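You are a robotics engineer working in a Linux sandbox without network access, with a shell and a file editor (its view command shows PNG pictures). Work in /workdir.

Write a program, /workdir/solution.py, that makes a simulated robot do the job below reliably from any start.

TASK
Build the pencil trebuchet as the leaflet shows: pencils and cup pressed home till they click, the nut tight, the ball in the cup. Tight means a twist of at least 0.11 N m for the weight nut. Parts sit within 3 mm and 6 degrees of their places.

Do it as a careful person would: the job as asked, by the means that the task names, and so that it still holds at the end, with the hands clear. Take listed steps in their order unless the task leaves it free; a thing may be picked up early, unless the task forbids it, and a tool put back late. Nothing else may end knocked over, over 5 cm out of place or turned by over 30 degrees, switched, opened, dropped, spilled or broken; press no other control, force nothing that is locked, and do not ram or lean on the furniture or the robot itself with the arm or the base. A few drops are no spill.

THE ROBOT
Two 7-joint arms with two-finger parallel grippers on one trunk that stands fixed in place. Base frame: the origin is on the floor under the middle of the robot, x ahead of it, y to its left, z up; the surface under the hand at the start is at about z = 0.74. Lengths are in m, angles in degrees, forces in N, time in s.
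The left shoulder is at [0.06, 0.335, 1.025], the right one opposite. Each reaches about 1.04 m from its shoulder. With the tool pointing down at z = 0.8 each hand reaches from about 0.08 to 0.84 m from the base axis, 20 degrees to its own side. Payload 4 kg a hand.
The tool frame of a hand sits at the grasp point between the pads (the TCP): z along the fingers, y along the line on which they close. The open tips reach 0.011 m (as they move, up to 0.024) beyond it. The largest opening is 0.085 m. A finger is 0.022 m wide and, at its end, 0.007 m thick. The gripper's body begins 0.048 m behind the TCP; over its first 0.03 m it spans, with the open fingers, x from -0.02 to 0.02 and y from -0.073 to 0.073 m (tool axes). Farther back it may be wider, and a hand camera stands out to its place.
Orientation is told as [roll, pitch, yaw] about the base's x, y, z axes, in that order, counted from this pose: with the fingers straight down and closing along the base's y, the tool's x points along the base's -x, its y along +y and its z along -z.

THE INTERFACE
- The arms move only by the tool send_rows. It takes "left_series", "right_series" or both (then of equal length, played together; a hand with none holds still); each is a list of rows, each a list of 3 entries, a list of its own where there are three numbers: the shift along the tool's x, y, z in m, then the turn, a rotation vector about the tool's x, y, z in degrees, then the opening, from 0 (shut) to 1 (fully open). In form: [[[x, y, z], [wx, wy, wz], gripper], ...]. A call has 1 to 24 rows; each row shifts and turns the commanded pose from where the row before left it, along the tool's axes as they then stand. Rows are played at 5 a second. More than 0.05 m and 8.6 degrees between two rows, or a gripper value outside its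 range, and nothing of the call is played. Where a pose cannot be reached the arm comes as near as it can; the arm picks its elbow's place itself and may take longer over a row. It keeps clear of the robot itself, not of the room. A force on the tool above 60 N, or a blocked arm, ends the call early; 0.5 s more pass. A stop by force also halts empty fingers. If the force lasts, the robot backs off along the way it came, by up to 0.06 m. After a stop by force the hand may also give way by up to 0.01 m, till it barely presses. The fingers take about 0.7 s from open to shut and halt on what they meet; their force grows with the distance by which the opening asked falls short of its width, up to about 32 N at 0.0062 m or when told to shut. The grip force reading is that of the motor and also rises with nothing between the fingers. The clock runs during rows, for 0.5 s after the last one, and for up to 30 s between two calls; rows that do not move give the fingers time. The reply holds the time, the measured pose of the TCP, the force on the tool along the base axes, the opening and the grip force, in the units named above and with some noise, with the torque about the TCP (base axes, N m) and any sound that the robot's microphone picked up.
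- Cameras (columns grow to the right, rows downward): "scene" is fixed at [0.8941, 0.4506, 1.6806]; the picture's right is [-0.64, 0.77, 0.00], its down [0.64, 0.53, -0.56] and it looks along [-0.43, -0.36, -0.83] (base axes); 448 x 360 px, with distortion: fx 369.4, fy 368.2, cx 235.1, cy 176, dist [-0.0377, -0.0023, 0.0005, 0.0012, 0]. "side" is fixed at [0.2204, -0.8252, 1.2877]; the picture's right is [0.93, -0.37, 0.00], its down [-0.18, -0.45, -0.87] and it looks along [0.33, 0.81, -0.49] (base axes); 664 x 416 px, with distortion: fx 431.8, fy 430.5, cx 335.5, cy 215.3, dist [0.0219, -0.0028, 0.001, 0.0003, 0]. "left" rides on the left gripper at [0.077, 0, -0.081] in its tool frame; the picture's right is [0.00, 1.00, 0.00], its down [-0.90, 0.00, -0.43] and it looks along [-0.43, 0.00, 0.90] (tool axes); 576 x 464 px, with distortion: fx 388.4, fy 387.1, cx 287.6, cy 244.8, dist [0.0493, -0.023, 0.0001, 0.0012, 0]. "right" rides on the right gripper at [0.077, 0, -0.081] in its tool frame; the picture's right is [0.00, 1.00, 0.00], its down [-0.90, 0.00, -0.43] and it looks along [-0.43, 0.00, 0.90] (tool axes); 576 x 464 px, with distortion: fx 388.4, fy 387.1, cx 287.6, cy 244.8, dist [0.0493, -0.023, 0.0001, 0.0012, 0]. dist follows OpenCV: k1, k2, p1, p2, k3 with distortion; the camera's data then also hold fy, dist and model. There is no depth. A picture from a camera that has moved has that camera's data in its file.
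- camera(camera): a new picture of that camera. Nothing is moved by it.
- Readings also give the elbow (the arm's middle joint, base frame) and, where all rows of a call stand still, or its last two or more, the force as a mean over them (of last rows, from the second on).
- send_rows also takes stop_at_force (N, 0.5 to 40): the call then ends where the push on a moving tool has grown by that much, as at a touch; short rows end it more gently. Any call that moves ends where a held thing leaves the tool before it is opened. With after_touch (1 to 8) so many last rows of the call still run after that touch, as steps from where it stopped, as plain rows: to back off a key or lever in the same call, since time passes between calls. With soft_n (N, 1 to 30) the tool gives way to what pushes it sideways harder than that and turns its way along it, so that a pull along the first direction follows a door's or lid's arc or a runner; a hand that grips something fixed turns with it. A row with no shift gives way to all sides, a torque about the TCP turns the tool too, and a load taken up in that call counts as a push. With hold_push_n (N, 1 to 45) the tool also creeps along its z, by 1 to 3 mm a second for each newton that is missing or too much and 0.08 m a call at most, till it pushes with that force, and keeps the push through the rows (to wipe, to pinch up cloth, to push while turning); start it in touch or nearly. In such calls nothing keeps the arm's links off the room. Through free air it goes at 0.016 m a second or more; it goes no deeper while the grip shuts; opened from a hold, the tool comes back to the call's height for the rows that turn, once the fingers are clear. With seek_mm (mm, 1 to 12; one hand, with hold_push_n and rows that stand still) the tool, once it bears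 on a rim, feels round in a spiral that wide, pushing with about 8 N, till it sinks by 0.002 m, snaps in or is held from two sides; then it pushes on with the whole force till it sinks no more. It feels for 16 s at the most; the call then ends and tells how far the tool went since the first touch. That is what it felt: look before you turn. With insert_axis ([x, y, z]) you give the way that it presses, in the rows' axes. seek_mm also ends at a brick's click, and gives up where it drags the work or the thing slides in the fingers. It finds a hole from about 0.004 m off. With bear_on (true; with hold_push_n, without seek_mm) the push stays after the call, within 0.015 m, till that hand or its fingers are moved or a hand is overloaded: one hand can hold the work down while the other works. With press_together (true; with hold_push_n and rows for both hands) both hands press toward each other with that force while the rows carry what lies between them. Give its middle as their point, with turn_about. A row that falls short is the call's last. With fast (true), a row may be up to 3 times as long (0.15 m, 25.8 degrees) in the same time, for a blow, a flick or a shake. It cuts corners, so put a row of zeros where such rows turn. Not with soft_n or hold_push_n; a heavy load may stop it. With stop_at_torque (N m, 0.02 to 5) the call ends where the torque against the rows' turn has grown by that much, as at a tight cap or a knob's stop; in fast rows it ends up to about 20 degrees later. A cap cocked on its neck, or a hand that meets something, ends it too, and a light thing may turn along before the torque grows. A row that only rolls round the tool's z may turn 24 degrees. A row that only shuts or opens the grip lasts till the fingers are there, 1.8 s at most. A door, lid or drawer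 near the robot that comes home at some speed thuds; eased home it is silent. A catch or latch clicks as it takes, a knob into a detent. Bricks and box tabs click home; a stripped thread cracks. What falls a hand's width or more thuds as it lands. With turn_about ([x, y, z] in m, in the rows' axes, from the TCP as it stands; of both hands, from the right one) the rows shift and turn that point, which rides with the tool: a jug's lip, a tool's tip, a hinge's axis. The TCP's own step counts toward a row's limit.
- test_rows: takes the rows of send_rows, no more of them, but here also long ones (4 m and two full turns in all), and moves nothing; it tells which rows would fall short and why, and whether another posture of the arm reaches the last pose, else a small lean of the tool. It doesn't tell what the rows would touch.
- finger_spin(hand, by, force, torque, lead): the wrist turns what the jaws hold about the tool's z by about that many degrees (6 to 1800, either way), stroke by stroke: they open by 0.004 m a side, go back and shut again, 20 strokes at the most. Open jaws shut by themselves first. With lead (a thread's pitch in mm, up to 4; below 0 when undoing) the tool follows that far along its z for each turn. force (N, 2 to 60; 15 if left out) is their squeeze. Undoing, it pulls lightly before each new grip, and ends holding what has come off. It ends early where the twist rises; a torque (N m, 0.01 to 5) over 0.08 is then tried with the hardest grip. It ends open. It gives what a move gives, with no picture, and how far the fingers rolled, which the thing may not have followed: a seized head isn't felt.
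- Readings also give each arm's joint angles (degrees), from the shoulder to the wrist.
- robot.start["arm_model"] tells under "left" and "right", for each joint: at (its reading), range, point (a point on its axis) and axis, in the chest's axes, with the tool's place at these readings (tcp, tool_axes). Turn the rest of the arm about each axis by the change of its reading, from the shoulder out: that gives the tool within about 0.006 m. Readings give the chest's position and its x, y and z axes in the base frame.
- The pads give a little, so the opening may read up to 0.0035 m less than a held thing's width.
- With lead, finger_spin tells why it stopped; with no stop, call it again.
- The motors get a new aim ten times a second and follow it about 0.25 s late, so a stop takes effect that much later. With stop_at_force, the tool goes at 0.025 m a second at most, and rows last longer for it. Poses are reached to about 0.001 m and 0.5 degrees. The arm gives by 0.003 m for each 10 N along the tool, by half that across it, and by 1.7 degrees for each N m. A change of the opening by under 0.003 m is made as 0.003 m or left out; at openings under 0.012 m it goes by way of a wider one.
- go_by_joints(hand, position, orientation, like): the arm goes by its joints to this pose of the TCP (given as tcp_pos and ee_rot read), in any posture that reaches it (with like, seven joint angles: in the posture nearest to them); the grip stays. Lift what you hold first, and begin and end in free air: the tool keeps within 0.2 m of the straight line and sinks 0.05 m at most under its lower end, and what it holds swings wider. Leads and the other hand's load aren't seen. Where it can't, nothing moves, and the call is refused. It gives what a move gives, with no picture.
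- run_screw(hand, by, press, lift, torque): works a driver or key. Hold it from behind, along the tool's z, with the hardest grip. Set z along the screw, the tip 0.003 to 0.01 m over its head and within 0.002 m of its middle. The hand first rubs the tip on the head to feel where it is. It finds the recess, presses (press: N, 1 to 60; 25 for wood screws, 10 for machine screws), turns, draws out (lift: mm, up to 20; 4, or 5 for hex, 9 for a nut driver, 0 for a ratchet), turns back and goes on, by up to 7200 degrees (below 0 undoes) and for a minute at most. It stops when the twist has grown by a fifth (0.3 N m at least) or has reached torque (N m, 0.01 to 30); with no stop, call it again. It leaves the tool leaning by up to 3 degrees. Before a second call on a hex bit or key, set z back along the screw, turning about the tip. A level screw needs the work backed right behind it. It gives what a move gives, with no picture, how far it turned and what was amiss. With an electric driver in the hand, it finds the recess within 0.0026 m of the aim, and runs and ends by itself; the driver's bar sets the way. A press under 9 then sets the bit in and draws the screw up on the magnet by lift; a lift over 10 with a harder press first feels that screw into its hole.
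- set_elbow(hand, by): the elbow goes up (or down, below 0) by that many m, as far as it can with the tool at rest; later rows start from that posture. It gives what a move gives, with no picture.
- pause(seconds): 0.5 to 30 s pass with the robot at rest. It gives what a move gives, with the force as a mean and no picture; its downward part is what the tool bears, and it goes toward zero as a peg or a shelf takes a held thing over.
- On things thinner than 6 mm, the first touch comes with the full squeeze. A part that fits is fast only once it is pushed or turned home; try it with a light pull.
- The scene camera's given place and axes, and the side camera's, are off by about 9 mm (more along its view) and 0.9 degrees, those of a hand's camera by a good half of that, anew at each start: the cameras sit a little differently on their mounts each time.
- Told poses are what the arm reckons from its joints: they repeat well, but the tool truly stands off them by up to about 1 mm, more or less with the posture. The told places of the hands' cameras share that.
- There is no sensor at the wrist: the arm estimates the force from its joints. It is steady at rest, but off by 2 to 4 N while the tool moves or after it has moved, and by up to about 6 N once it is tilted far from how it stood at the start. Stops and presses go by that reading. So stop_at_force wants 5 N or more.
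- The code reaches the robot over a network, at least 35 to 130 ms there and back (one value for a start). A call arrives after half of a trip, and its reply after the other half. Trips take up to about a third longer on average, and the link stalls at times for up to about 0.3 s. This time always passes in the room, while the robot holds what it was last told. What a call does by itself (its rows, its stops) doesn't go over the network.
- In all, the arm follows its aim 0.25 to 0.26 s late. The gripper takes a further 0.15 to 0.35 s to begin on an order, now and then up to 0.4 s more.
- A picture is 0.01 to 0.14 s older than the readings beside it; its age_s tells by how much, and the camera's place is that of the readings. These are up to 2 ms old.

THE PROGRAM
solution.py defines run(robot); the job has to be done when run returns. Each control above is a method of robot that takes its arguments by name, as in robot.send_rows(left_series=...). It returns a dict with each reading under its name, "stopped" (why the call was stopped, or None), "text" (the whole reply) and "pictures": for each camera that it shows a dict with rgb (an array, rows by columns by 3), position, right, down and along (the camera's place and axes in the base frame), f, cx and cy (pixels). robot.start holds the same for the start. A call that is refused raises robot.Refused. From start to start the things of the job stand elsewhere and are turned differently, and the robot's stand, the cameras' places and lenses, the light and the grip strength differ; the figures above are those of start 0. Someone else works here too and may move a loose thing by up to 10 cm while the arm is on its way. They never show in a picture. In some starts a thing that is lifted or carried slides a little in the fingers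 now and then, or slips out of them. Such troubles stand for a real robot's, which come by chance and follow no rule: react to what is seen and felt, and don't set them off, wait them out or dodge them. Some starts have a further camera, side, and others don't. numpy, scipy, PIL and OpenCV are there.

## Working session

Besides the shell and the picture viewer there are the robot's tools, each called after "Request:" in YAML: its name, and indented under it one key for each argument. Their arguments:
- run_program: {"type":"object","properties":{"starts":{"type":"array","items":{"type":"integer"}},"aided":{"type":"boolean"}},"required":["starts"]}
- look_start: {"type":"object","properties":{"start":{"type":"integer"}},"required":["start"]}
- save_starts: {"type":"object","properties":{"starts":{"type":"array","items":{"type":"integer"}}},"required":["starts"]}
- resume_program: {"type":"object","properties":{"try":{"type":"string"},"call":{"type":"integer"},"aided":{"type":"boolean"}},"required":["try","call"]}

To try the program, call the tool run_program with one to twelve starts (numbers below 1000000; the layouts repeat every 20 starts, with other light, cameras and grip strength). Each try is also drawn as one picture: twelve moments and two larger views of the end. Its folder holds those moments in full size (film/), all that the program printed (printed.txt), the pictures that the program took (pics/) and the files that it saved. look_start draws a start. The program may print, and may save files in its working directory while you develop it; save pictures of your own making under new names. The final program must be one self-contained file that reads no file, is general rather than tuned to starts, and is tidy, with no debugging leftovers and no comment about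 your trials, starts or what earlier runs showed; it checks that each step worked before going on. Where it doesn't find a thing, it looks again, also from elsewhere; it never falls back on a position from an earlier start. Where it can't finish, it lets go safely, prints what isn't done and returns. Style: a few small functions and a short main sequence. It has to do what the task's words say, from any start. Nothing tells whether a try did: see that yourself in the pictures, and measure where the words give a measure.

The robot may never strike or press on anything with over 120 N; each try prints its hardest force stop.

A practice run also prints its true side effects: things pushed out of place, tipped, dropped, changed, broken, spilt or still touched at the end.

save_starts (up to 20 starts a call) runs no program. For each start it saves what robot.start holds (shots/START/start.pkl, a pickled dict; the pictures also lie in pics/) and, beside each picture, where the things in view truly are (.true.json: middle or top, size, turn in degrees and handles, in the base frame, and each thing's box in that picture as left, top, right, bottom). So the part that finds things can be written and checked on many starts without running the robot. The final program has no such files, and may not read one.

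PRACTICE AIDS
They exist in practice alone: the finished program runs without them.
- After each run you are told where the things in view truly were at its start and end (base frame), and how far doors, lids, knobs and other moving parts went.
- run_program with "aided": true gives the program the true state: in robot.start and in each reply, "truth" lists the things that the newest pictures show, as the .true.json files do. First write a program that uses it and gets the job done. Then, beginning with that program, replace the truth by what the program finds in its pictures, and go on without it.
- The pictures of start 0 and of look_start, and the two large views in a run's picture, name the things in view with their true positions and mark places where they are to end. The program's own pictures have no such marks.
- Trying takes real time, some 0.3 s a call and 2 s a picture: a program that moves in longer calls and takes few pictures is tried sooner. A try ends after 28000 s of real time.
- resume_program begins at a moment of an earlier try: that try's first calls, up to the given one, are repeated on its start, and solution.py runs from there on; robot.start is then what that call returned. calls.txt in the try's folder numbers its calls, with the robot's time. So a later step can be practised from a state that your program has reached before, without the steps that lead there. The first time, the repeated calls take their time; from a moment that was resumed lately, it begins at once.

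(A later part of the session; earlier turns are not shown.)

View /workdir/runs/046_start1004/film.png

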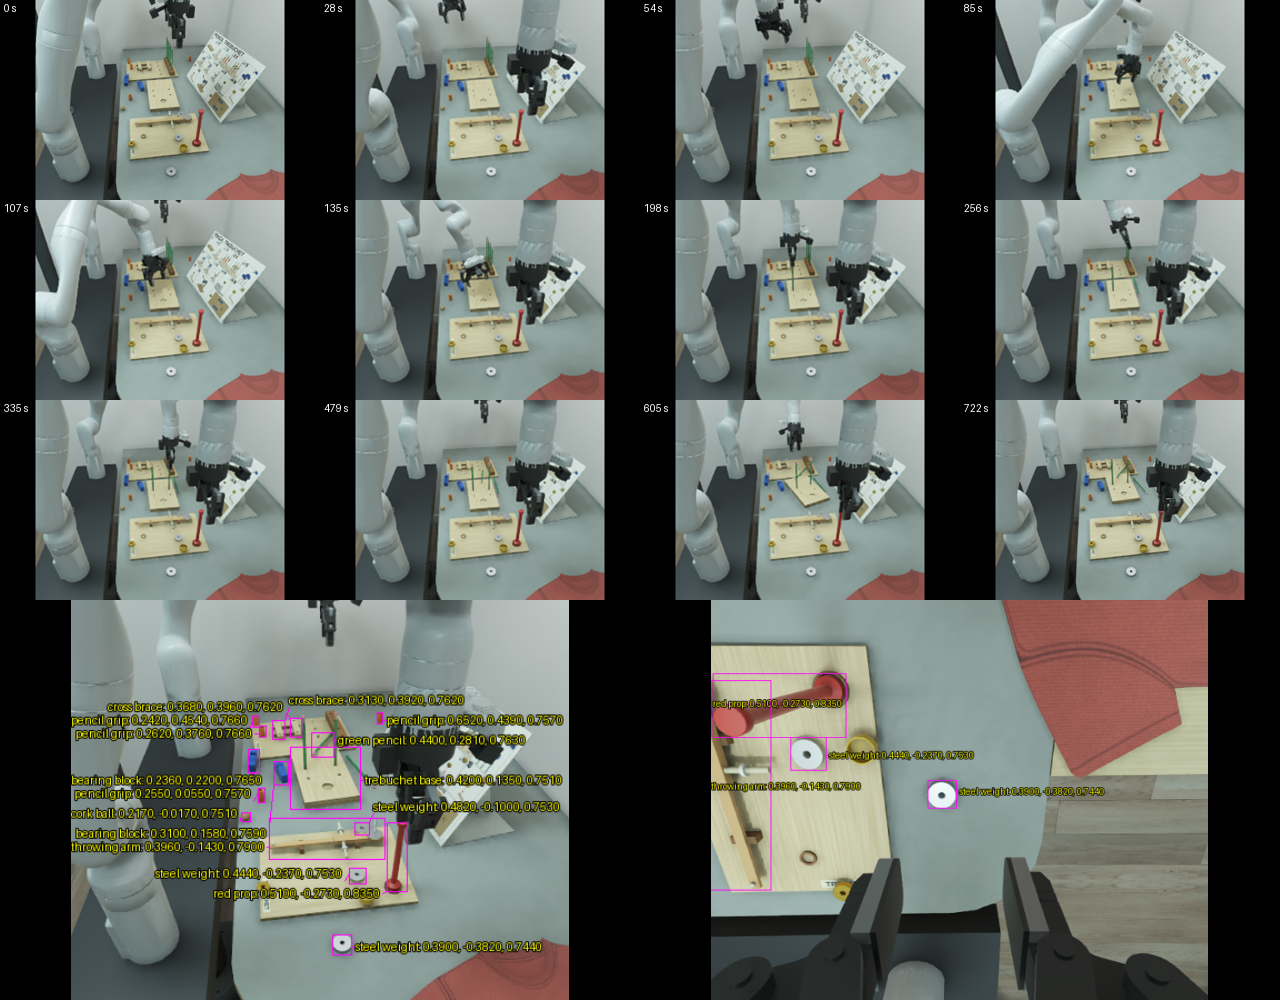

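```bash
cd /workdir; wc -l src/*.py; cat src/a_geom.py src/b_parts.py
```

```text
  173 src/a_geom.py
   79 src/b_parts.py
  184 src/c_vision.py
  141 src/d_find.py
  234 src/e_hand.py
  198 src/f_cell.py
  208 src/g_carry.py
  309 src/h_job.py
 1526 total
"""Builds the pencil trebuchet with two arms and their hand cameras.

Every part is a small solid model. Its pose comes from fitting the model's edges to pictures, and the
same models make the height map on which grasps and paths are planned. Lengths are in mm, angles in degrees.
"""
from collections import namedtuple
from contextlib import suppress
from functools import lru_cache, partial
from itertools import product

import cv2
import numpy as np
from scipy.optimize import least_squares
from scipy.spatial.transform import Rotation

X, Y, Z = np.eye(3)
SAME = np.eye(4)
TABLE = 740.0


class Trouble(Exception):
    """A step did not go as planned."""
    tries = 1


class Missing(Trouble):
    """A search of the whole table was in vain."""
    tries = 4


# ---------------------------------------------------------------- poses

def unit(v):
    return v / (np.linalg.norm(v, axis=-1, keepdims=True) + 1e-12)


def shift(p):
    T = np.tile(SAME, np.shape(p)[:-1] + (1, 1))
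    T[..., :3, 3] = p
    return T


def at(x=0.0, y=0.0, z=0.0):
    return shift([x, y, z])


def turn(axis, angle=1.0):
    v = np.multiply.outer(np.asarray(angle, float), axis)
    T = shift(0 * v)
    T[..., :3, :3] = Rotation.from_rotvec(v.reshape(-1, 3), degrees=True).as_matrix().reshape(v.shape + (3,))
    return T


def nudge(v):
    T = shift(v[:3])
    T[:3, :3] = cv2.Rodrigues(np.radians(v[3:6]))[0]
    return T


def inv(T):
    return np.linalg.inv(T)


def apply(T, points):
    return points @ np.swapaxes(T[..., :3, :3], -1, -2) + (T[..., None, :3, 3] if T.ndim > 2 else T[:3, 3])


def rotvec(T):
    return Rotation.from_matrix(T[..., :3, :3]).as_rotvec(degrees=True)


def angle(a, b):
    return np.degrees(np.arccos(np.clip(np.sum(a * b, -1), -1, 1)))


def apart(A, B):
    return np.linalg.norm(A[..., :3, 3] - B[..., :3, 3], axis=-1)


def combine(*families):
    """Every product of one pose from each family."""
    poses = SAME[None]
    for family in families:
        poses = (poses[:, None] @ np.reshape(family, (-1, 4, 4))).reshape(-1, 4, 4)
    return poses


# ---------------------------------------------------------------- solid models

class Solid:
    """A convex body: an anticlockwise outline, scaled at a row of heights."""

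    def __init__(self, outline, profile, T=SAME):
        outline = np.array(outline, float)
        V = np.array([apply(T, np.c_[outline * k, np.full(len(outline), z)]) for k, z in profile])
        W = np.roll(V, -1, 1)
        side = unit(np.cross(W[:-1] - V[:-1], V[1:] - V[:-1]))
        cap = np.broadcast_to(T[:3, 2], side[:1].shape)
        N = np.concatenate([-cap, side, cap])
        planes = np.dstack([N, -np.sum(N * np.concatenate([V[:1], V]), 2)])
        self.planes = np.vstack([planes[0, :1], *planes[1:-1], planes[-1, :1]])
        self.corners = V.reshape(-1, 3)
        a, b = np.vstack([*V, *V[:-1]]), np.vstack([*W, *V[1:]])
        n1, n2 = np.vstack([*N[:-1], *np.roll(side, 1, 1)]), np.vstack([*N[1:], *side])
        count = np.ceil(np.linalg.norm(b - a, axis=1) ** 0.75 / 1.6).astype(int)
        i = np.repeat(np.arange(len(a)), count)
        t = np.concatenate([(np.arange(c) + 0.5) / c for c in count])[:, None]
        self.edges = np.stack([a[i] + t * (b - a)[i], unit(b - a)[i], n1[i], n2[i]], 1)

    def depth(self, points):
        return points @ self.planes[:, :3].T + self.planes[:, 3]


def circle(n=24):
    a = np.arange(n) * 2 * np.pi / n
    return np.c_[np.cos(a), np.sin(a)]


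def lathe(*profile, T=SAME):
    return Solid(circle() * 1.006, profile, T)


def rod(r, z0, z1, T=SAME):
    return lathe((r, z0), (r, z1), T=T)


def prism(outline, z0, z1, T=SAME):
    return Solid(outline, [(1, z0), (1, z1)], T)


def box(x0, x1, y0, y1, z0, z1, T=SAME):
    return prism([(x0, y0), (x1, y0), (x1, y1), (x0, y1)], z0, z1, T)


def rim(r, T):
    """The edge of a hole in a face that looks along z."""
    c = np.c_[circle(), np.zeros(24)]
    up = np.tile(T[:3, 2], (24, 1))
    return np.stack([apply(T, c * r), np.cross(up, c @ T[:3, :3].T), up, 0 * up], 1)


class Shape:
    """Solids and hole rims. Each edge sample holds its place, its direction and the normals of its two faces."""

    def __init__(self, solids, rims=()):
        self.solids = solids
        bare = []
        for solid in solids:
            edges = solid.edges
            for other in solids:
                if other is not solid:
                    edges = edges[other.depth(edges[:, 0]).max(1) > 0.01]
            bare.append(edges)
        self.edges = np.concatenate(bare + list(rims))
        self.points = self.edges[:, 0]
        self.middle = (self.points.min(0) + self.points.max(0)) / 2
        self.radius = np.linalg.norm(self.points - self.middle, axis=1).max()

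    def hides(self, points, eye, grow=-0.15):
        hidden = np.zeros(len(points), bool)
        for solid in self.solids:
            a, b = solid.depth(points) - grow, solid.depth(eye) - grow
            t = a / (a - b + 1e-12)
            hidden |= ~((a > 0) & (b > 0)).any(1) & (np.where(a > 0, t, 0).max(1) < np.where(b > 0, t, 1).min(1))
        return hidden

    def contour(self, eye):
        """The edge samples that show from the eye."""
        P, _, n1, n2 = self.edges.transpose(1, 0, 2)
        f1, f2 = np.sum(n1 * (eye - P), 1) > 0, np.sum(n2 * (eye - P), 1) > 0
        edges = self.edges[(f1 != f2) | (f1 & (np.sum(n1 * n2, 1) < 0.88))]
        sunk = ~edges[:, 3].any(1)
        return edges[~self.hides(edges[:, 0] + 3 * unit(eye - edges[:, 0]) * sunk[:, None], eye)]


# ---------------------------------------------------------------- the things of the job

HOLES = np.array([[24.0 * i, 42 * j, 0] for i in (-1, 1) for j in (-1, 1)])
SOCKET, STUD, PEG = at(70), at(70), at(-149)
ACROSS = turn(X, 90)
RACK = [at(115, y) for y in (-78, -26, 26, 78)]
PEAK = [(4, 25.4), (19.6, 25.4), (11, 38.5), (7.5, 38.5), (4, 31.6)]

FLIP, HALF, SIDES, ROUND = turn(X, [0, 180]), turn(Z, [0, 180]), turn(Y, [90, -90]), turn(Z, np.arange(0, 360, 15))

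SHAPES = {
    'base': Shape([box(-125, 125, -70, 70, -20.3, 0)], [rim(4.2, shift(h - Z)) for h in HOLES] + [rim(14.6, SOCKET)]),
    'left tray': Shape([box(-150, 150, -110, 110, -9, 0), box(100, 130, -100, 100, 0, 26)]
                       + [rod(3.4, 0, 11.4, at(-65) @ slot) for slot in RACK]
                       + [box(-84.5, 6, y - 4, y + 4, 0, 8.4) for y in (5, 55)]),
    'right tray': Shape([box(-150, 150, -110, 110, -9, 0), box(55, 65, 43, 75, 0, 11), box(-65, -55, 43, 75, 0, 15),
                         rod(10.5, 0, 4, at(-95, -5)), rod(17.3, 0, 4.3, at(110, -70))]),
    'leaflet': Shape([box(0, 297, -210, 210, -2, 0, at(z=5) @ turn(Y, -60))]),
    'pencil': Shape([rod(3.55, 0, 156.3), rod(3.7, 156.3, 167.2), rod(3.3, 167.2, 174.2)]),
    'grip': Shape([rod(7.9, -17, 17)], [rim(4.5, side @ at(z=17)) for side in FLIP]),
    'brace': Shape([box(-55, 55, -10, 10, -5.5, 5.5)], [rim(4.4, side @ at(x, 0, 4.4)) for side in FLIP for x in (-42, 42)]),
    'block': Shape([box(-35, 35, -9, 9, 0, 25.4)] + [prism(PEAK, -9, 9, side @ ACROSS) for side in HALF],
                   [rim(5.7, at(x) @ FLIP[1]) for x in (-24, 24)]),
    'prop': Shape([lathe((13.8, 0), (13.8, 10), (7.6, 14.2)), rod(5.6, 14.2, 157), lathe((6.1, 157), (8.8, 163), (8.8, 171))]),
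    'arm': Shape([box(-20, 89.8, -8.8, 8.8, -5.8, 5.8), box(-157.4, -20, -5.8, 5.8, -2.6, 2.6), rod(3.3, -55, 55, ACROSS),
                  rod(6.9, 26.9, 31.1, ACROSS), rod(6.9, -31.1, -26.9, ACROSS),
                  rod(17, 5.8, 9.3, STUD), lathe((3, 9.3), (3, 52.7), (2, 53.9), T=STUD), rod(2.8, 2.6, 7.7, PEG)]),
    'weight': Shape([rod(16.7, -4.5, 4.5)], [rim(3.6, side @ at(z=3.4)) for side in FLIP]),
    'nut': Shape([rod(6.8, 0, 5), rod(12.9, 5, 13.7)], [rim(3.4, at(z=13.2)), rim(3.4, FLIP[1])]),
    'cup': Shape([rod(7, 0, 6.8), rod(14.9, 6.8, 20.1)], [rim(13.4, at(z=20.1))]),
    'ball': Shape([lathe(*[(11 * np.cos(a), 11 * np.sin(a)) for a in np.radians(np.arange(-80, 81, 20))])]),
}

# Ranges of hue and of saturation (%), once the picture is balanced on the base's wood.
COLOURS = {'pencil': (70, 165, 25, 100), 'grip': (18, 35, 58, 100), 'brace': (38, 56, 14, 36), 'block': (200, 235, 35, 100),
           'prop': (-10, 20, 35, 100), 'arm': (33, 43, 26, 45), 'weight': (-60, 300, 0, 18), 'nut': (43, 64, 32, 100),
           'cup': (43, 62, 40, 100), 'ball': (34, 45, 39, 60)}


def lying(axis, tilts, step, span=360):
    return combine(turn(Z, np.arange(0, span, step)), turn(axis, tilts))


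# The ways in which a loose part may rest.
LEANING = lying(X, [25, 48, 64, 78, 102, 116, 132, 155], 8)
RESTS = {'pencil': np.r_[lying(X, [90], 4), LEANING], 'prop': np.r_[FLIP, lying(X, [88], 4), LEANING], 'arm': lying(X, [0, -20, 20], 4),
         'brace': lying(X, [0, -30, 30, 90], 6, 180), 'ball': SAME[None],
         'block': np.r_[lying(X, range(-180, 180, 30), 10, 180), lying(Y, [90], 15)],
         **dict.fromkeys(['grip', 'weight'], np.r_[[SAME], lying(X, range(18, 91, 18), 20)]),
         **dict.fromkeys(['nut', 'cup'], np.r_[FLIP, lying(X, range(20, 161, 20), 30)])}

COUNTS = {'pencil': 4, 'prop': 1, 'arm': 1, 'brace': 2, 'grip': 4, 'block': 2, 'nut': 1, 'cup': 1, 'weight': 3, 'ball': 1}

# The turns that leave a part the same.
SYMMETRY = {'pencil': ROUND, 'grip': combine(ROUND, FLIP), 'brace': combine(HALF, FLIP), 'block': HALF, 'prop': ROUND,
            'arm': SAME[None], 'weight': combine(ROUND, FLIP), 'nut': ROUND, 'cup': ROUND, 'ball': ROUND}

# Where the pads may meet a part (they close along y), its width there, and how far the tips may reach past that point.
HOLDS = {'pencil': [(at(z=155), 7.2, [13, 5, 2.5, 0.5])],
         'grip': [(at(z=8), 15.8, [5, 1.5]), (SAME, 15.8, [10, 6])], 'brace': [(SAME, 20, [6, 3])],
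         'block': [(at(z=14), 18, [9, 4, 0]), (at(z=13) @ turn(Z, 90), 70, [9, 5, 2])], 'prop': [(at(z=167), 17.6, [16, 7, 4])],
         'arm': [(at(x) @ side, 17.6, [6, 3]) for x in (22, 36) for side in HALF], 'weight': [(SAME, 33.4, [3.3, 1.5, 0, -1.5])],
         'nut': [(at(z=9.5), 26, [5, 2.5, 0.5])], 'cup': [(at(z=13.5), 29.8, [6, 2])], 'ball': [(SAME, 22, [4])]}

# Holds that only serve to move a part that has fallen over.
SIDE_HOLDS = {'pencil': [(at(0, y, z) @ side, 7.2, [2.5, 0.5]) for y in (0, -3.5, 3.5) for z in (87, 50, 125, 10) for side in SIDES],
              'prop': [(at(z=z) @ side, 11.2, [6, 3]) for z in (70, 35, 110) for side in SIDES],
              'brace': [(at(x), 20, [4.5, 2]) for x in (-28, 44)], 'grip': [(ACROSS, 34, [5, 1, -2.5])]}


class Thing:
    def __init__(self, kind, pose, shape=None, sure=True):
        self.kind, self.pose, self.origin, self.shape, self.sure = kind, pose, pose, shape or SHAPES[kind], sure

    @property
    def middle(self):
        return apply(self.pose, self.shape.middle)
```

```bash
cd /workdir; cat src/e_hand.py
```

```text
# ---------------------------------------------------------------- moving

DOWN = np.diag([-1.0, 1.0, -1.0, 1.0])
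ROOM = 4.0
GIRTH = np.array([0, 0, 60, 85, 60, 60, 60])
BULK = Shape([box(-55, 105, -75, 75, -330, -48)])


def fill(x, y0, y1, z0, z1, step):
    """Points through a box and through its mirror image in y."""
    axes = [np.linspace(a, b, int(np.ceil((b - a) / step)) + 1) for a, b in (x, (y0, y1), (z0, z1))]
    points = np.stack(np.meshgrid(*axes), -1).reshape(-1, 3)
    return np.vstack([points, points * [1, -1, 1]])


@lru_cache(None)
def envelope(width, room):
    """Points of the fingers, as they close on a width from some room on each side, and points of the hand behind them."""
    w, t = width / 2, tip(width)
    tips = [fill((-11, 11), w, w + room + 7.5, t, t, 3), fill((-11, 11), w, w + room + 13, t - 36, t - 6, 6)]
    body = [fill((-15, 15), w + 10, w + room + 26, t - 40, t - 40, 10), fill((-20, 20), 5, 62 + w / 4, -72, -48, 12),
            fill((-52, 38), 6, 18, -122, -82, 14), fill((-28, 28), 30, 30, -150, -98, 14), fill((68, 103), 5, 15, -118, -84, 12),
            fill((38, 80), 7, 48, -175, -140, 15), fill((-45, 45), 15, 45, -350, -170, 30)]
    return np.vstack(tips), np.vstack(body)


def between(A, B, step, other_way=False):
    """Poses from A to B in steps that a row allows; the tool swings the short way and rolls either way."""
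    swing = A[:3, :3].T @ unit(np.cross(A[:3, 2], B[:3, 2])) * angle(A[:3, 2], B[:3, 2])
    roll = rotvec(inv(A @ turn(swing)) @ B)[2]
    roll -= np.copysign(360, roll) * other_way
    count = int(max(apart(A, B) / step, np.hypot(np.linalg.norm(swing), roll) / 8) + 0.999) or 1
    k = np.arange(1, count + 1) / count
    return shift(np.outer(k, B[:3, 3] - A[:3, 3])) @ A @ turn(swing, k) @ turn(Z, roll * k)


class Hand:
    def __init__(self, robot, name):
        self.robot, self.name, self.side = robot, name, 1 if name == 'left' else -1
        self.model = {key: np.array(value) for key, value in robot.start['arm_model'][name].items()}
        self.model['point'] = 1000 * (self.model['point'] + robot.start['chest position'])
        self.mount, self.balance, self.wall = MOUNT, np.ones(3), 550.0
        self.opening, self.part, self.held, self.shunned = 85.0, None, None, []
        self.ready = self.busy = self.clicked = False
        self.read(robot.start)
        self.first = self.aim = self.pose

    def read(self, reply):
        roll, pitch, yaw = reply[self.name + '_ee_rot']
        self.pose = shift(np.multiply(reply[self.name + '_tcp_pos'], 1000)) @ turn(Z, yaw) @ turn(Y, pitch) @ turn(X, roll) @ DOWN
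        self.width, self.force = 1000 * reply[self.name + '_grip_width'], np.array(reply[self.name + '_ft_force'])
        self.joints = np.array(reply[self.name + '_joint angles'])
        self.grip = reply[self.name + '_grasp_force'] * (self.width > 3)
        self.clicked |= 'snap' in reply['text'] or 'click' in reply['text']
        if self.part:
            self.part.pose = self.pose @ self.held
        return reply

    def posture(self, T):
        """With the elbow at its top: the wrist's distance from the shoulder, its bend, its roll and the forearm's twist."""
        z = T[..., :3, 2]
        span = T[..., :3, 3] - 310 * z - self.model['point'][1]
        length, u = np.linalg.norm(span, axis=-1, keepdims=True), unit(span)
        a = np.minimum((421 ** 2 - 314 ** 2 + length ** 2) / (2 * length), 421)
        forearm = unit(span - a * u - np.sqrt(421 ** 2 - a * a) * unit(Z - u[..., 2:] * u))
        roll = np.arctan2(np.sum(forearm * T[..., :3, 1], -1), np.sum(forearm * T[..., :3, 0], -1))
        across = unit(np.cross(Z, u))
        twist = np.arctan2(np.sum(z * across, -1), np.sum(z * np.cross(across, forearm), -1))
        return length[..., 0], angle(forearm, z), np.degrees(roll), np.degrees(twist)

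    def strain(self, T):
        """0 for a pose that is easy to hold, 1 at the edge of what the arm may do."""
        length, bend, roll, twist = self.posture(T)
        wrist = T[..., :3, 3] - 310 * T[..., :3, 2]
        shunned = sum((apart(T, pose) < 90) & (np.sum(T[..., :3, :3] * pose[:3, :3], (-1, -2)) > 2.85) for pose in self.shunned)
        return np.max([(length - 660) / 60, (350 - length) / 80, (bend - 90) / 20, (28 - bend) / 20, (abs(roll) - 120) / 30,
                       (abs(twist) - 95) / 35, (wrist[..., 1] - self.wall + 130) / 50, (T[..., 1, 3] - self.wall + 150) / 45,
                       (-self.side * T[..., 1, 3] - 100) / 130, (240 - wrist[..., 0]) / 110, 0 * length], 0) + 0.9 * shunned

    def linkage(self, joints):
        M, points, axes = SAME, [], []
        for point, axis, by in zip(self.model['point'], self.model['axis'], joints - self.model['at']):
            points.append(apply(M, point))
            axes.append(M[:3, :3] @ axis)
            step = nudge(np.r_[0, 0, 0, axis * by])
            step[:3, 3] = point - step[:3, :3] @ point
            M = M @ step
        return M @ self.first, np.array(points), np.array(axes)

    def can_follow(self, poses):
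        """Plays the poses on the arm's model, with the least joint motion, and watches the joints' ends and the wall."""
        joints, (low, high) = self.joints, self.model['range'].T
        spare = np.minimum(np.minimum(joints - low, high - joints) - 1, 3)
        wall = np.maximum(self.wall - GIRTH, self.linkage(joints)[1][:, 1] + 2)
        for goal in poses:
            for _ in range(2):
                T, points, axes = self.linkage(joints)
                J = np.vstack([np.cross(axes, T[:3, 3] - points).T / 1000, axes.T])
                error = np.r_[(goal[:3, 3] - T[:3, 3]) / 1000, cv2.Rodrigues(goal[:3, :3] @ T[:3, :3].T)[0].ravel()]
                joints = joints + np.degrees(J.T @ np.linalg.solve(J @ J.T + 1e-5 * np.eye(6), error))
            if (np.minimum(joints - low, high - joints) < spare).any() or apart(T, goal) > 8 or (points[:, 1] > wall).any():
                return False
        return True

    def rows(self, poses):
        steps = inv(np.array([self.aim, *poses[:-1]])) @ np.array(poses)
        return {self.name + '_series': [[(T[:3, 3] / 1000).tolist(), rotvec(T).tolist(), min(self.opening / 85, 1.0)] for T in steps]}

    def in_reach(self, path):
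        with suppress(self.robot.Refused):
            return 'short' not in self.robot.test_rows(**self.rows(path[::-(len(path) // 24 + 1)][::-1]))['text']

    def send(self, poses, **how):
        """Plays poses as rows. Returns whether a touch that was asked for ended them."""
        way, trail = unit((poses[-1] - self.aim)[:3, 3]), np.array([self.aim, *poses])
        for batch in (poses[first:first + 24] for first in range(0, len(poses), 24)):
            reply = self.read(self.robot.send_rows(**self.rows(batch), **how))
            self.aim, stopped = batch[-1], reply['stopped'] or ''
            if 'as was asked' in stopped:
                self.aim = shift(way * ((self.pose - self.aim)[:3, 3] @ way)) @ self.aim
                return True
            self.aim = self.pose if stopped else self.aim
            if 'left the tool' in stopped or self.part and self.grip < 0.5:
                raise Trouble('a part slipped in the fingers')
            if stopped or 'leant' in reply['text']:
                self.retreat(trail)
            if stopped or 'leant' in reply['text'] or 'out of reach' in reply['text']:
                raise Trouble(f'the {self.name} arm was held up')
        return False

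    def retreat(self, trail):
        """Goes back a few steps along the poses on which the hand came."""
        back = trail[:max(np.argmin(apart(trail, self.pose) + angle(trail[:, :3, 2], self.pose[:3, 2])), 1)][::-1][:4]
        self.read(self.robot.send_rows(**self.rows([*between(self.aim, back[0], 20), *back[1:]])))
        self.aim = self.pose

    def move(self, T, step=30, **how):
        return self.send(between(self.aim, T, step), **how)

    def settle(self, T, point=0 * Z, way=Z):
        """Brings a point of the tool frame to where it is at pose T. The arm ignores small corrections and its joints
        stick, so each try backs off a little and comes in the same way again."""
        aim, aside = T, 2.6 * unit(np.cross(way, [1, 0.4 * self.side, 0]))
        aside = aside + np.cross(way, aside)
        for _ in range(4):
            self.send([*between(self.aim, shift(6 * way + aside) @ aim, 10), *shift(np.outer([6, 3, 0], way)) @ aim])
            off = apply(T, point) - apply(self.pose, point)
            if np.linalg.norm(np.cross(off, way)) < 0.25:
                break
            aim = shift(off) @ aim

    def set_opening(self, opening):
        self.opening = opening
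        self.send([self.aim])

    def squeeze(self, opening):
        """Closes the fingers till they are at rest. On a soft part they may lose their touch and find it again."""
        for _ in range(5):
            before = self.width
            with suppress(Trouble):
                self.set_opening(opening)
                if abs(self.width - before) < 0.4:
                    return

    def look(self):
        self.read(self.robot.pause(seconds=0.5))
        return View(self.robot.camera(camera=self.name)['pictures'][self.name], self)

    def gap(self, poses, heights, opening=0):
        """How far the hand and its load stay over everything, with a wide berth."""
        width = round(self.width if self.part else max(self.width, self.opening, opening))
        points = list(envelope(width, 0)) + ([apply(self.held, self.part.shape.points[::3])] if self.part else [])
        return heights.gap(apply(poses, np.vstack(points)), 12)

    def route(self, T, bend, other_way, heights):
        """A path to a pose, bent aside, that rises once, as far as needed, and comes down once."""
        level = np.r_[[self.aim], between(self.aim, T, 12, other_way)]
        level = shift(np.outer(np.sin(np.linspace(0, np.pi, len(level))), bend)) @ level
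        need = np.maximum(0, 12 - self.gap(level, heights))
        need = np.maximum(need, np.maximum(np.r_[need[1:], 0], np.r_[0, need[:-1]]))
        lift = np.minimum(np.maximum.accumulate(need), np.maximum.accumulate(need[::-1])[::-1])
        lifted = shift(np.outer(lift, Z)) @ level
        path = [self.aim]
        for i, pose in enumerate(lifted):
            ends = i in (0, len(lifted) - 1)
            if ends or len(between(path[-1], lifted[i + 1], 35)) > 1 or abs(lift[i + 1] + lift[i - 1] - 2 * lift[i]) > 8:
                path += list(between(path[-1], pose, 20 if i == 0 else 35)) + [pose] * int(ends and lift[i] > 0)
        return np.array(path[1:] + list(between(path[-1], T, 15)))

    def way(self, T, heights):
        """A path that the arm can follow over and round whatever is in the way, or None."""
        short = abs(self.posture(T)[2] - self.posture(self.aim)[2]) < 180
        for other_way in (not short, short):
            for sizes in ([0], [70, 160]):
                paths = [self.route(T, size * side, other_way, heights) for size in sizes for side in (-X, Y, -Y, X)[:1 + size]]
                for path in sorted(paths, key=lambda p: apart(p[1:], p[:-1]).sum()):
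                    if path[:, 2, 3].max() < 1250 and path[:, 0, 3].min() > 150 and self.can_follow(path) and self.in_reach(path):
                        return path

    def travel(self, goals, heights):
        """Goes to the first of the goals to which there is a way, from a fresh posture if need be."""
        goals = np.reshape(goals, (-1, 4, 4))
        path = self.first_way(goals[:10], heights)
        if path is None:
            self.unwind()
            path = self.first_way(goals[:60], heights)
        if path is None:
            self.shunned += [goals[0]] * 2
            raise Trouble(f'the {self.name} arm has no way to where it should go')
        self.send(path)
        if abs(np.prod(np.sin(np.radians(self.joints[1:3])))) > 0.25:
            self.read(self.robot.set_elbow(hand=self.name, by=0.1))

    def first_way(self, goals, heights):
        return next((path for path in (self.way(T, heights) for T in goals) if path is not None), None)

    def unwind(self):
        """Rises over everything and goes to the resting place, with the elbow on top and the joints far from their ends."""
        height = 1070 + (min(self.pose[2, 3] - apply(self.part.pose, self.part.shape.points)[:, 2].min(), 110) if self.part else 0)
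        if self.aim[2, 3] < height:
            self.move(at(z=height - self.aim[2, 3]) @ self.aim)
        with suppress(self.robot.Refused):
            self.read(self.robot.go_by_joints(hand=self.name, position=[0.47, 0.4 * self.side, height / 1000], orientation=[0, 0, 180],
                                              like=[25 * self.side, 17, 25 * self.side, 85, -8 * self.side, 80, 0]))
            self.aim = self.pose

    def viewpoints(self, target, distance):
        """Tool poses from which the camera faces the target, from that distance or farther, and what each costs."""
        poses = combine(shift(target), ROUND, turn(Y, np.arange(-20, 31, 10)), turn(X, [-15, 0, 15]), DOWN @ LENS,
                        shift(-np.outer(distance + np.array([0, 70, 160]), Z)), inv(self.mount))
        strain = self.strain(poses)
        return poses, 3 * strain + 20 * (strain > 1) + 3 * (np.arange(len(poses)) % 3)
```

```bash
cd /workdir; cat src/f_cell.py
```

```text
# ---------------------------------------------------------------- the table

UNKNOWN = [Thing('unknown', SAME, Shape([box(250, 990, -700, 770, TABLE, 1003)]))]
FIXTURES = {'left tray': (at(-15, 275, -13), 70), 'right tray': (at(-15, -275, -13), 70), 'leaflet': (at(200, 20, -22), 90)}

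# Where the trays have seats for the long parts.
SEATS = {'left tray': [('pencil', slot @ at(z=1.5)) for slot in RACK]
         + [('brace', at(x, 30, 13.7) @ turn(Z, 90)) for x in (-67, -12)],
         'right tray': [('prop', at(110, -70)), ('arm', at(30, 60, 17.7))]}


class Cell:
    """Both hands and what is known of the table: the fixtures, the loose parts and the parts that are built in."""

    def __init__(self, robot):
        self.hands = self.left, self.right = Hand(robot, 'left'), Hand(robot, 'right')
        self.fixtures, self.loose, self.built, self.lost = {}, [], [], None

    @property
    def middle(self):
        return np.mean([tray.middle for tray in self.things('left tray', 'right tray')], 0)

    def things(self, *kinds):
        return [thing for thing in [*self.fixtures.values(), *self.built, *self.loose] if not kinds or thing.kind in kinds]

    def work(self, *kinds):
        return [thing for thing in [self.fixtures['base'], *self.built] if not kinds or thing.kind in kinds]

    def neighbours(self, part):
        return [thing for thing in self.things()
                if thing is not part and np.linalg.norm(thing.middle - part.middle) < thing.shape.radius + part.shape.radius + 80]

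    def on_base(self, part):
        return (abs(apply(inv(self.fixtures['base'].pose) @ part.pose, part.shape.points)[:, :2]) < [125, 70]).all(1).any()

    def lose(self, part):
        self.loose, self.lost = [other for other in self.loose if other is not part], part

    def heights(self, without=None, besides=()):
        return Heights([thing for thing in self.things() or UNKNOWN if thing is not without] + list(besides), self.left.wall)

    def ground(self):
        return Heights(self.fixtures.values(), 9999)

    def other(self, hand):
        return self.right if hand is self.left else self.left

    def nearest(self, point):
        return self.left if point[1] > self.fixtures['base'].middle[1] else self.right

    def park(self, hand):
        rest = at(470, 400 * hand.side, 1040) @ turn(Z, 180) @ DOWN
        if apart(hand.aim, rest) > 40:
            hand.travel(rest, self.heights(besides=[Thing('hand', self.other(hand).pose, BULK)]))

    def room_for(self, hand):
        """Parks the other hand unless it is at work, and returns the heights that this one has to keep over."""
        other = self.other(hand)
        if not (other.part or other.busy):
            self.park(other)
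        return self.heights(besides=[Thing('hand', other.pose, BULK)] + [self.lost] * bool(self.lost))

    def look_at(self, hand, target, distance, bias=None):
        """A view of the target, from above unless a bias prefers other poses."""
        heights, (poses, cost) = self.room_for(hand), hand.viewpoints(target, distance)
        slant, roll = angle((poses @ hand.mount)[:, :3, 2], -Z), hand.posture(poses)[2]
        cost += bias(poses, slant, roll) if bias else slant / 15 + abs(roll - hand.posture(hand.aim)[2]) / 200
        hand.travel(poses[np.argsort(cost + 100 * (hand.gap(poses, heights, 85) <= 12))], heights)
        if not hand.part and hand.opening < 85:
            hand.set_opening(85.0)
        return hand.look()


def sweep(cell, hand, middle, distance=430):
    """Views of the hand's side of the table."""
    for x, y in [(-110, 20), (-110, 230), (-60, 400), (160, 400), (160, 230), (160, 20)]:
        yield cell.look_at(hand, np.array([middle[0] + x, middle[1] + y * hand.side, TABLE]), distance)


def views_round(cell, hand, target):
    """Views of one point that differ as much as they can."""
    views = []
    for wanted, distance in [(0, 250), (80, 170), (150, 240), (0, 170), (-80, 240), (-150, 170)]:
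        def bias(poses, slant, roll):
            novelty = np.min([angle(poses[:, :3, 2], T[:3, 2]) + angle((poses @ LENS)[:, :3, 2], (T @ LENS)[:3, 2]) / 2
                              for T in [DOWN] + [view.tool for view in views]], 0)
            return (abs(roll + wanted * hand.side) - novelty) / 30 + np.maximum(slant - 35, 0) / 5

        views.append(cell.look_at(hand, target, distance, bias))
    return views


def spot_base(cell):
    for x, y in [(490, 30), (420, 100), (560, 100), (560, -60), (420, -60), (490, 220), (490, -180)]:
        base = find_base(cell.look_at(cell.left if y > 0 else cell.right, np.array([x, y, TABLE]), 430))
        if base is not None:
            return flat(base)
    raise Trouble('the base is not to be seen')


def place_fixtures(cell, views, base):
    """Finds the trays and the leaflet round the base, and takes the trays' seats as filled."""
    cell.fixtures, cell.loose = {'base': Thing('base', base)}, []
    for kind, (guess, reach) in FIXTURES.items():
        pose = find_fixture(views, SHAPES[kind], shift(base[:3, 3]) @ guess, reach, reach)[0]
        cell.fixtures[kind] = Thing(kind, pose)
        cell.loose += [Thing(part, pose @ seat) for part, seat in SEATS.get(kind, [])]


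def views_of(cell, part):
    """Close views of a part from three sides."""
    hand, covers, views = cell.nearest(part.middle), cell.neighbours(part), []

    def bias(poses, slant, roll):
        eyes = (poses @ hand.mount)[:, :3, 3]
        novelty = np.min([50 + 0 * slant] + [angle(unit(eyes - part.middle), unit(view.pose[:3, 3] - part.middle)) for view in views], 0)
        return (abs(slant - 30) - novelty) / 10 + 8 * unseen(covers, eyes, part.middle) + abs(roll - hand.posture(hand.aim)[2]) / 300

    for _ in range(3):
        views.append(cell.look_at(hand, part.middle, 160 + part.shape.radius, bias))
        views[-1].covers = covers
    return views


def is_new(cell, part):
    return all(np.linalg.norm(part.middle - other.middle) > 7 for other in cell.loose + cell.built)


def examine(cell, part):
    """Finds from close by how a part rests that should be about here, and lists it. Tells whether it was there."""
    views, ground = views_of(cell, part), cell.ground()
    pose, merit = recognise(views, part.kind, [part.pose, *resting_poses(views, part.kind, part.middle, ground, 8)])
    part = Thing(part.kind, settled(views, part.shape, pose, ground))
    if merit > 0.45 and is_new(cell, part):
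        cell.loose.append(part)
    return part in cell.loose


def discover(cell, views, kind, fresh):
    """What may be parts of a kind that are not listed yet, in the fresh ones among these views. The likeliest comes first."""
    ground, tried, found = cell.ground(), [(thing.middle, 12) for thing in cell.loose + cell.built], []
    for view in views:
        view.covers = cell.things('leaflet')
    for view in fresh:
        for uv in clues(view, kind):
            spot = view.on_level(uv[None], TABLE + 12)[0]
            if not (-205 < spot[0] - cell.middle[0] < 360 and -560 < spot[1] - cell.middle[1] < 620) or ground.under(spot) > TABLE + 40:
                continue
            if unseen(cell.things(kind), spot[None], view.pose[:3, 3]).any():
                continue
            spot = view.on_level(uv[None], ground.under(spot) + 10)[0]
            near = sorted((v for v in views if v.shows(spot[None])[0]), key=lambda v: np.linalg.norm(v.pose[:3, 3] - spot))[:3]
            if near and all(np.linalg.norm(spot - point) > radius for point, radius in tried):
                pose, merit = recognise(near, kind, resting_poses(near, kind, spot, ground, 3))
                found.append((merit, Thing(kind, pose, sure=False)))
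                tried.append((found[-1][1].middle, SHAPES[kind].radius + 3) if merit > 0.48 else (spot, 8))
    return sorted(found, key=lambda f: -f[0])


def search(cell, kind, near):
    """Looks for a missing part round a point, then all over the table."""
    def looks():
        for offset, distance in [(0 * X, 330), (-90 * X, 300), (90 * X, 300), (110 * Y, 300), (-110 * Y, 300)]:
            target = np.r_[(near + offset)[:2], TABLE]
            yield cell.look_at(cell.nearest(target), target, distance)
        for offset, distance in [(0 * X, 430), (40 * X, 330)]:
            for hand in cell.hands:
                yield from sweep(cell, hand, base + offset, distance)

    base, views, vain = cell.fixtures['base'].middle, [], []
    for view in looks():
        views.append(view)
        for merit, part in discover(cell, views[-4:], kind, [view]):
            if merit > 0.38 and is_new(cell, part) and all(np.linalg.norm(part.middle - spot) > 10 for spot in vain):
                if examine(cell, part):
                    return
                vain.append(part.middle)
    raise Missing(f'a {kind} is not to be found')


def survey(cell):
    """Finds everything on the table and calibrates both hand cameras on the base."""
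    for hand in cell.hands:
        hand.unwind()
    base = spot_base(cell)
    views = [view for hand in cell.hands for view in sweep(cell, hand, base[:3, 3])]
    place_fixtures(cell, views, base)
    for hand in cell.hands[::-1]:
        close = views_round(cell, hand, base[:3, 3])
        base = calibrate(hand, close + [view for view in views if view.hand is hand], base)
    place_fixtures(cell, views, base)
    cell.left.wall = cell.fixtures['left tray'].middle[1] + 355
    for kind in ('grip', 'block', 'nut', 'cup', 'ball', 'weight'):
        for merit, part in discover(cell, views, kind, views):
            if merit > 0.48 and len(cell.things(kind)) < COUNTS[kind] and is_new(cell, part):
                cell.loose.append(part)
```

```bash
cd /workdir; cat src/g_carry.py
```

```text
# ---------------------------------------------------------------- picking and carrying

NO = 50.0
FRAME = Shape([box(-35, 90, -55, 55, 0, 225), box(-165, -35, -15, 15, 0, 200)])
SQUEEZE = {'grip': 2.0, 'cup': 3.0, 'ball': 3.0}
SOME_TILT, ANY_TILT = (0, -15, 15, -30, 30), range(-135, 136, 15)


def grasps(holds, tilts, offsets=(0,)):
    """Tool poses in a part's frame, each with the width that it holds and its cost. A leaning hand meets the part near
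    the pads' lower corner, so that they reach as far down as they can. At 45 degrees either corner may be the lower."""
    found = []
    for (point, width, bites), tilt in product(holds, tilts):
        lean = (tilt + 45) % 90 - 45
        sin, cos = abs(np.sin(np.radians(lean))), np.cos(np.radians(lean))
        if lean == -45:
            spots = [(slide, depth, 3 - depth / 2) for slide in (0, -4, 4, -6.5, 6.5, -8, 8) for depth in (4, 1, -1.2)]
        else:
            spots = [(slide, (bite - (11 - abs(slide)) * sin) / cos, 1.5 * rank + abs(slide) * (not lean) / 2)
                     for slide in ([2 * np.sign(lean) + lean / 7.5] if lean else offsets) for rank, bite in enumerate(bites)]
        found += [(point @ turn(Y, tilt) @ DOWN @ at(slide, 0, depth - tip(width)), width, cost + abs(tilt) / 12 + width / 20)
                  for slide, depth, cost in spots]
    return found


def stance_cost(hand, poses, width, heights, backs=(0,)):
    """What it costs to stand at each pose with the fingers round a width, and at some distances back from it."""
    strain, slant = hand.strain(poses), angle(poses[:, :3, 2], -Z)
    cost = 3 * strain + slant / 60 + (slant / 40) ** 2 + NO * ((strain > 1) | (slant > 62))
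    tips, body = envelope(round(width), ROOM)
    for points, low, margins in ((tips, 0.6, (2, 5)), (body, 4.0, (7, 14))):
        for back in backs:
            left = np.flatnonzero(cost < NO)
            placed = apply(poses[left].astype(np.float32), (points - back * Z).astype(np.float32))
            cost[left] += NO * (heights.gap(placed, margins[0]) < low) + 2 * (heights.gap(placed, margins[1]) < low) * (back == 0)
    return cost


def ways_to_take(hands, part, choices, heights):
    """The grasps in which the part can be taken, cheapest first: the cost, the hand, the grasp and its width."""
    turns, ways = SYMMETRY[part.kind], []
    for grasp, width, cost in choices:
        for hand in hands:
            taking = stance_cost(hand, combine(part.pose, turns, grasp), width, heights, (0, 20, 55))
            if taking.min() < NO:
                ways.append((cost + taking.min(), hand, turns[taking.argmin()] @ grasp, width))
    return sorted(ways, key=lambda way: way[0])


def plan(part, ways, goals, heights):
    """The cheapest of the ways that also brings the part to a goal: its cost, the hand, the grasp, its width and the goal."""
    best, turns = (NO, None, None, None, None), SYMMETRY[part.kind]
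    for cost, hand, grasp, width in ways:
        if cost < best[0]:
            giving = stance_cost(hand, combine(goals, turns, grasp), width, heights)
            best = min(best, (cost + giving.min(), hand, grasp, width, goals[giving.argmin() // len(turns)]), key=lambda o: o[0])
    return best


def sight(cell, view, part):
    """Corrects a loose part's place as this camera sees it, and tells whether it was there."""
    view.covers = cell.neighbours(part)
    move, merit = locate(view, [part], [3, 3, 0.3, 0.1, 0.1, 3], 8)
    if merit < (0.42 if view.colour_share(part.kind, move @ part.pose) > 0.3 else 0.62):
        return False
    part.pose = part.origin = move @ part.pose
    return True


def stand_before(cell, hand, tool, width):
    hand.opening = min(width + 30, 85)
    hand.travel(tool @ at(z=-55), cell.room_for(hand))


def approach(cell, hand, part, grasp, width):
    """Brings the open hand before the part and finds the tool's pose at it. A part that is hidden from there is seen from above first."""
    planned, points = part.pose @ grasp, apply(part.pose, part.shape.points)
    hidden = unseen(cell.neighbours(part), points, (planned @ at(z=-55) @ hand.mount)[:3, 3]).mean() > 0.35
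    if not hidden:
        stand_before(cell, hand, planned, width)
    if not sight(cell, cell.look_at(hand, part.middle, 150 + part.shape.radius) if hidden else hand.look(), part):
        cell.lose(part)
        hand.shunned.append(planned)
        raise Trouble(f'the {part.kind} is not where it was')
    tool = part.pose @ grasp
    if apart(tool @ at(z=-100), planned @ at(z=-100)) > 6 and stance_cost(hand, tool[None], width, cell.heights(part), (0, 20))[0] >= NO:
        raise Trouble(f'the {part.kind} needs another grasp')
    if hidden:
        stand_before(cell, hand, tool, width)
    return tool


def reach_in(hand, tool):
    hand.settle(tool @ at(z=-35), way=-tool[:3, 2])
    if hand.move(shift(tool[:3, 2] * ((tool - hand.pose)[:3, 3] @ tool[:3, 2])) @ hand.aim, 4, stop_at_force=8):
        raise Trouble('the fingers met something on their way in')


def close_on(hand, kind, width):
    for _ in range(3):
        hand.squeeze(width - SQUEEZE.get(kind, width))
        if hand.grip > 1 and -5 < hand.width - width < 2:
            return
        hand.squeeze(width + 2 * ROOM)
    raise Trouble(f'the fingers missed the {kind}')


def pick(cell, hand, part, grasp, width):
    tool = approach(cell, hand, part, grasp, width)
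    cell.lose(part)
    hand.opening, hand.busy, hand.ready, hand.clicked = width + 2 * ROOM, True, False, False
    hand.shunned.append(tool)
    reach_in(hand, tool)
    if part.kind == 'pencil' and part.pose[2, 2] < 0.5:  # it slips from under the tips unless they are on the ground
        hand.move(at(z=-4.8) @ hand.aim, 1.2, stop_at_force=6)
    close_on(hand, part.kind, width)
    hand.shunned.pop()
    held = inv(hand.pose) @ part.pose
    hand.part, hand.held, hand.busy, cell.lost = part, at(y=-(held @ grasp)[1, 3]) @ held, False, None


def check_hold(view, hand):
    """Corrects the held part's pose in the fingers."""
    move, merit = follow(view, hand.part, range(0, 13, 2), [0.3, 0.4, 1.5, 0.7, 3, 0.7], hand.pose)
    if merit < (0.3 if hand.part.kind in ('grip', 'prop') else 0.42):
        raise Trouble(f'the {hand.part.kind} sits badly in the fingers')
    hand.part.pose = move @ hand.part.pose
    hand.held = inv(hand.pose) @ hand.part.pose


def best_turn(cell, hand, goal):
    """The goal, turned so that the hand can bring its part there most easily."""
    goals = combine(goal, SYMMETRY[hand.part.kind])
    tools = goals @ inv(hand.held)
    cost = stance_cost(hand, tools, hand.width, cell.room_for(hand))
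    for nut in cell.work('nut'):  # the other hand needs room over it
        cost += 10 * (np.linalg.norm((apply(tools, BULK.points) - nut.middle)[..., :2], axis=-1).min(1) < 100)
    return goals[np.argmin(cost + abs(hand.posture(tools)[2] - hand.posture(hand.aim)[2]) / 150)]


def lower(hand, height, force=6, step=2.4):
    """Lowers the held part to a height. Tells whether a touch ended that."""
    return hand.move(at(z=height - hand.part.pose[2, 3]) @ hand.aim, step, stop_at_force=force)


def hand_over(cell, hand):
    """From here on the held part is not to be lifted. It counts as lost till it is seen again."""
    cell.lost, hand.part, hand.busy = hand.part or cell.lost, None, True


def let_go(cell, hand):
    hand_over(cell, hand)
    hand.squeeze(min(max(hand.width + 2 * ROOM + 2, hand.opening), 85))
    hand.move(hand.aim @ at(z=-45), 12)
    hand.busy = False


def put_down(cell, hand, goal):
    part, heights = hand.part, cell.room_for(hand)
    hand.travel(at(z=40) @ goal @ inv(hand.held), heights)
    hand.settle(at(z=30) @ goal @ inv(hand.held))
    lower(hand, goal[2, 3] + 2, step=4) or lower(hand, goal[2, 3] - 2, step=1.2)
    let_go(cell, hand)
    part.pose, part.origin, part.sure = goal, goal, False
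    cell.loose, cell.lost = cell.loose + [part], None


def free_places(cell, part, rests, hands):
    """Poses in which a part could be left, spot by spot, on level ground about the trays and handy for these hands."""
    heights = cell.heights(part, [Thing('frame', cell.fixtures['base'].pose, FRAME)])
    rests = np.array([at(z=-apply(T, part.shape.points)[:, 2].min()) @ T for T in rests @ shift(-part.shape.middle)])
    outline = apply(rests, part.shape.points[::len(part.shape.points) // 70 + 1]) * [1, 1, 0]
    spots = cell.middle + np.r_[grid(140, 360, 20), grid(200, 180, 20) + [60, 320, 0]]
    spots[:, 2] = heights.under(spots)
    floor = heights.under(spots[:, None, None] + outline + 6 * unit(outline)).min(-1)
    free = heights.under(spots[:, None, None] + outline, 16).max(-1) < np.minimum(floor + 1, TABLE + 11)
    tools = shift(spots + 25 * Z) @ turn(Z, 180) @ DOWN
    cost = 4 * np.min([hand.strain(tools) for hand in hands], 0) + np.linalg.norm(spots - part.middle, axis=1) / 200
    cost += (heights.under(spots, 50) > TABLE + 23) + 2 * (heights.under(spots, 90) > TABLE + 70) + np.maximum(330 - spots[:, 0], 0) / 40
    chosen = []
    for i in np.argsort(cost):
        if free[i].any() and all(np.linalg.norm(spots[i] - spots[j]) > 35 for j in chosen):
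            chosen.append(i)
    return [shift(spots[i]) @ rests[free[i]] for i in chosen[:24]]


def set_aside(cell, part, hands):
    """Moves a part to where these hands can take it well: upright if that can be done, else half way there."""
    heights, holds = cell.heights(part), HOLDS[part.kind]
    choices = grasps(holds, ANY_TILT, (0, -6, 6)) + grasps(SIDE_HOLDS.get(part.kind, []), SOME_TILT)
    ways = ways_to_take(cell.hands, part, choices, heights)
    upright = SAME[None] if len(SYMMETRY[part.kind]) > 8 else turn(Z, np.arange(0, 360, 30))
    for rests, tilts in [(upright, (0,)), (lying(X, [90], 45), (-45, 45))][part.kind == 'pencil':]:
        options = []
        for rank, goals in enumerate(free_places(cell, part, rests, hands)):
            for goal in goals if len(options) < 8 * len(rests) else []:
                option = plan(part, ways, [goal], heights)
                onward = option[0] < NO and ways_to_take(hands, Thing(part.kind, goal), grasps(holds, tilts), heights)
                if onward:
                    options.append((option[0] + onward[0][0] + rank / 10, *option[1:]))
        if options:
            _, hand, grasp, width, goal = min(options, key=lambda option: option[0])
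            pick(cell, hand, part, grasp, width)
            return put_down(cell, hand, best_turn(cell, hand, goal))
    cell.lose(part)
    raise Trouble(f'the {part.kind} cannot be reached')
```

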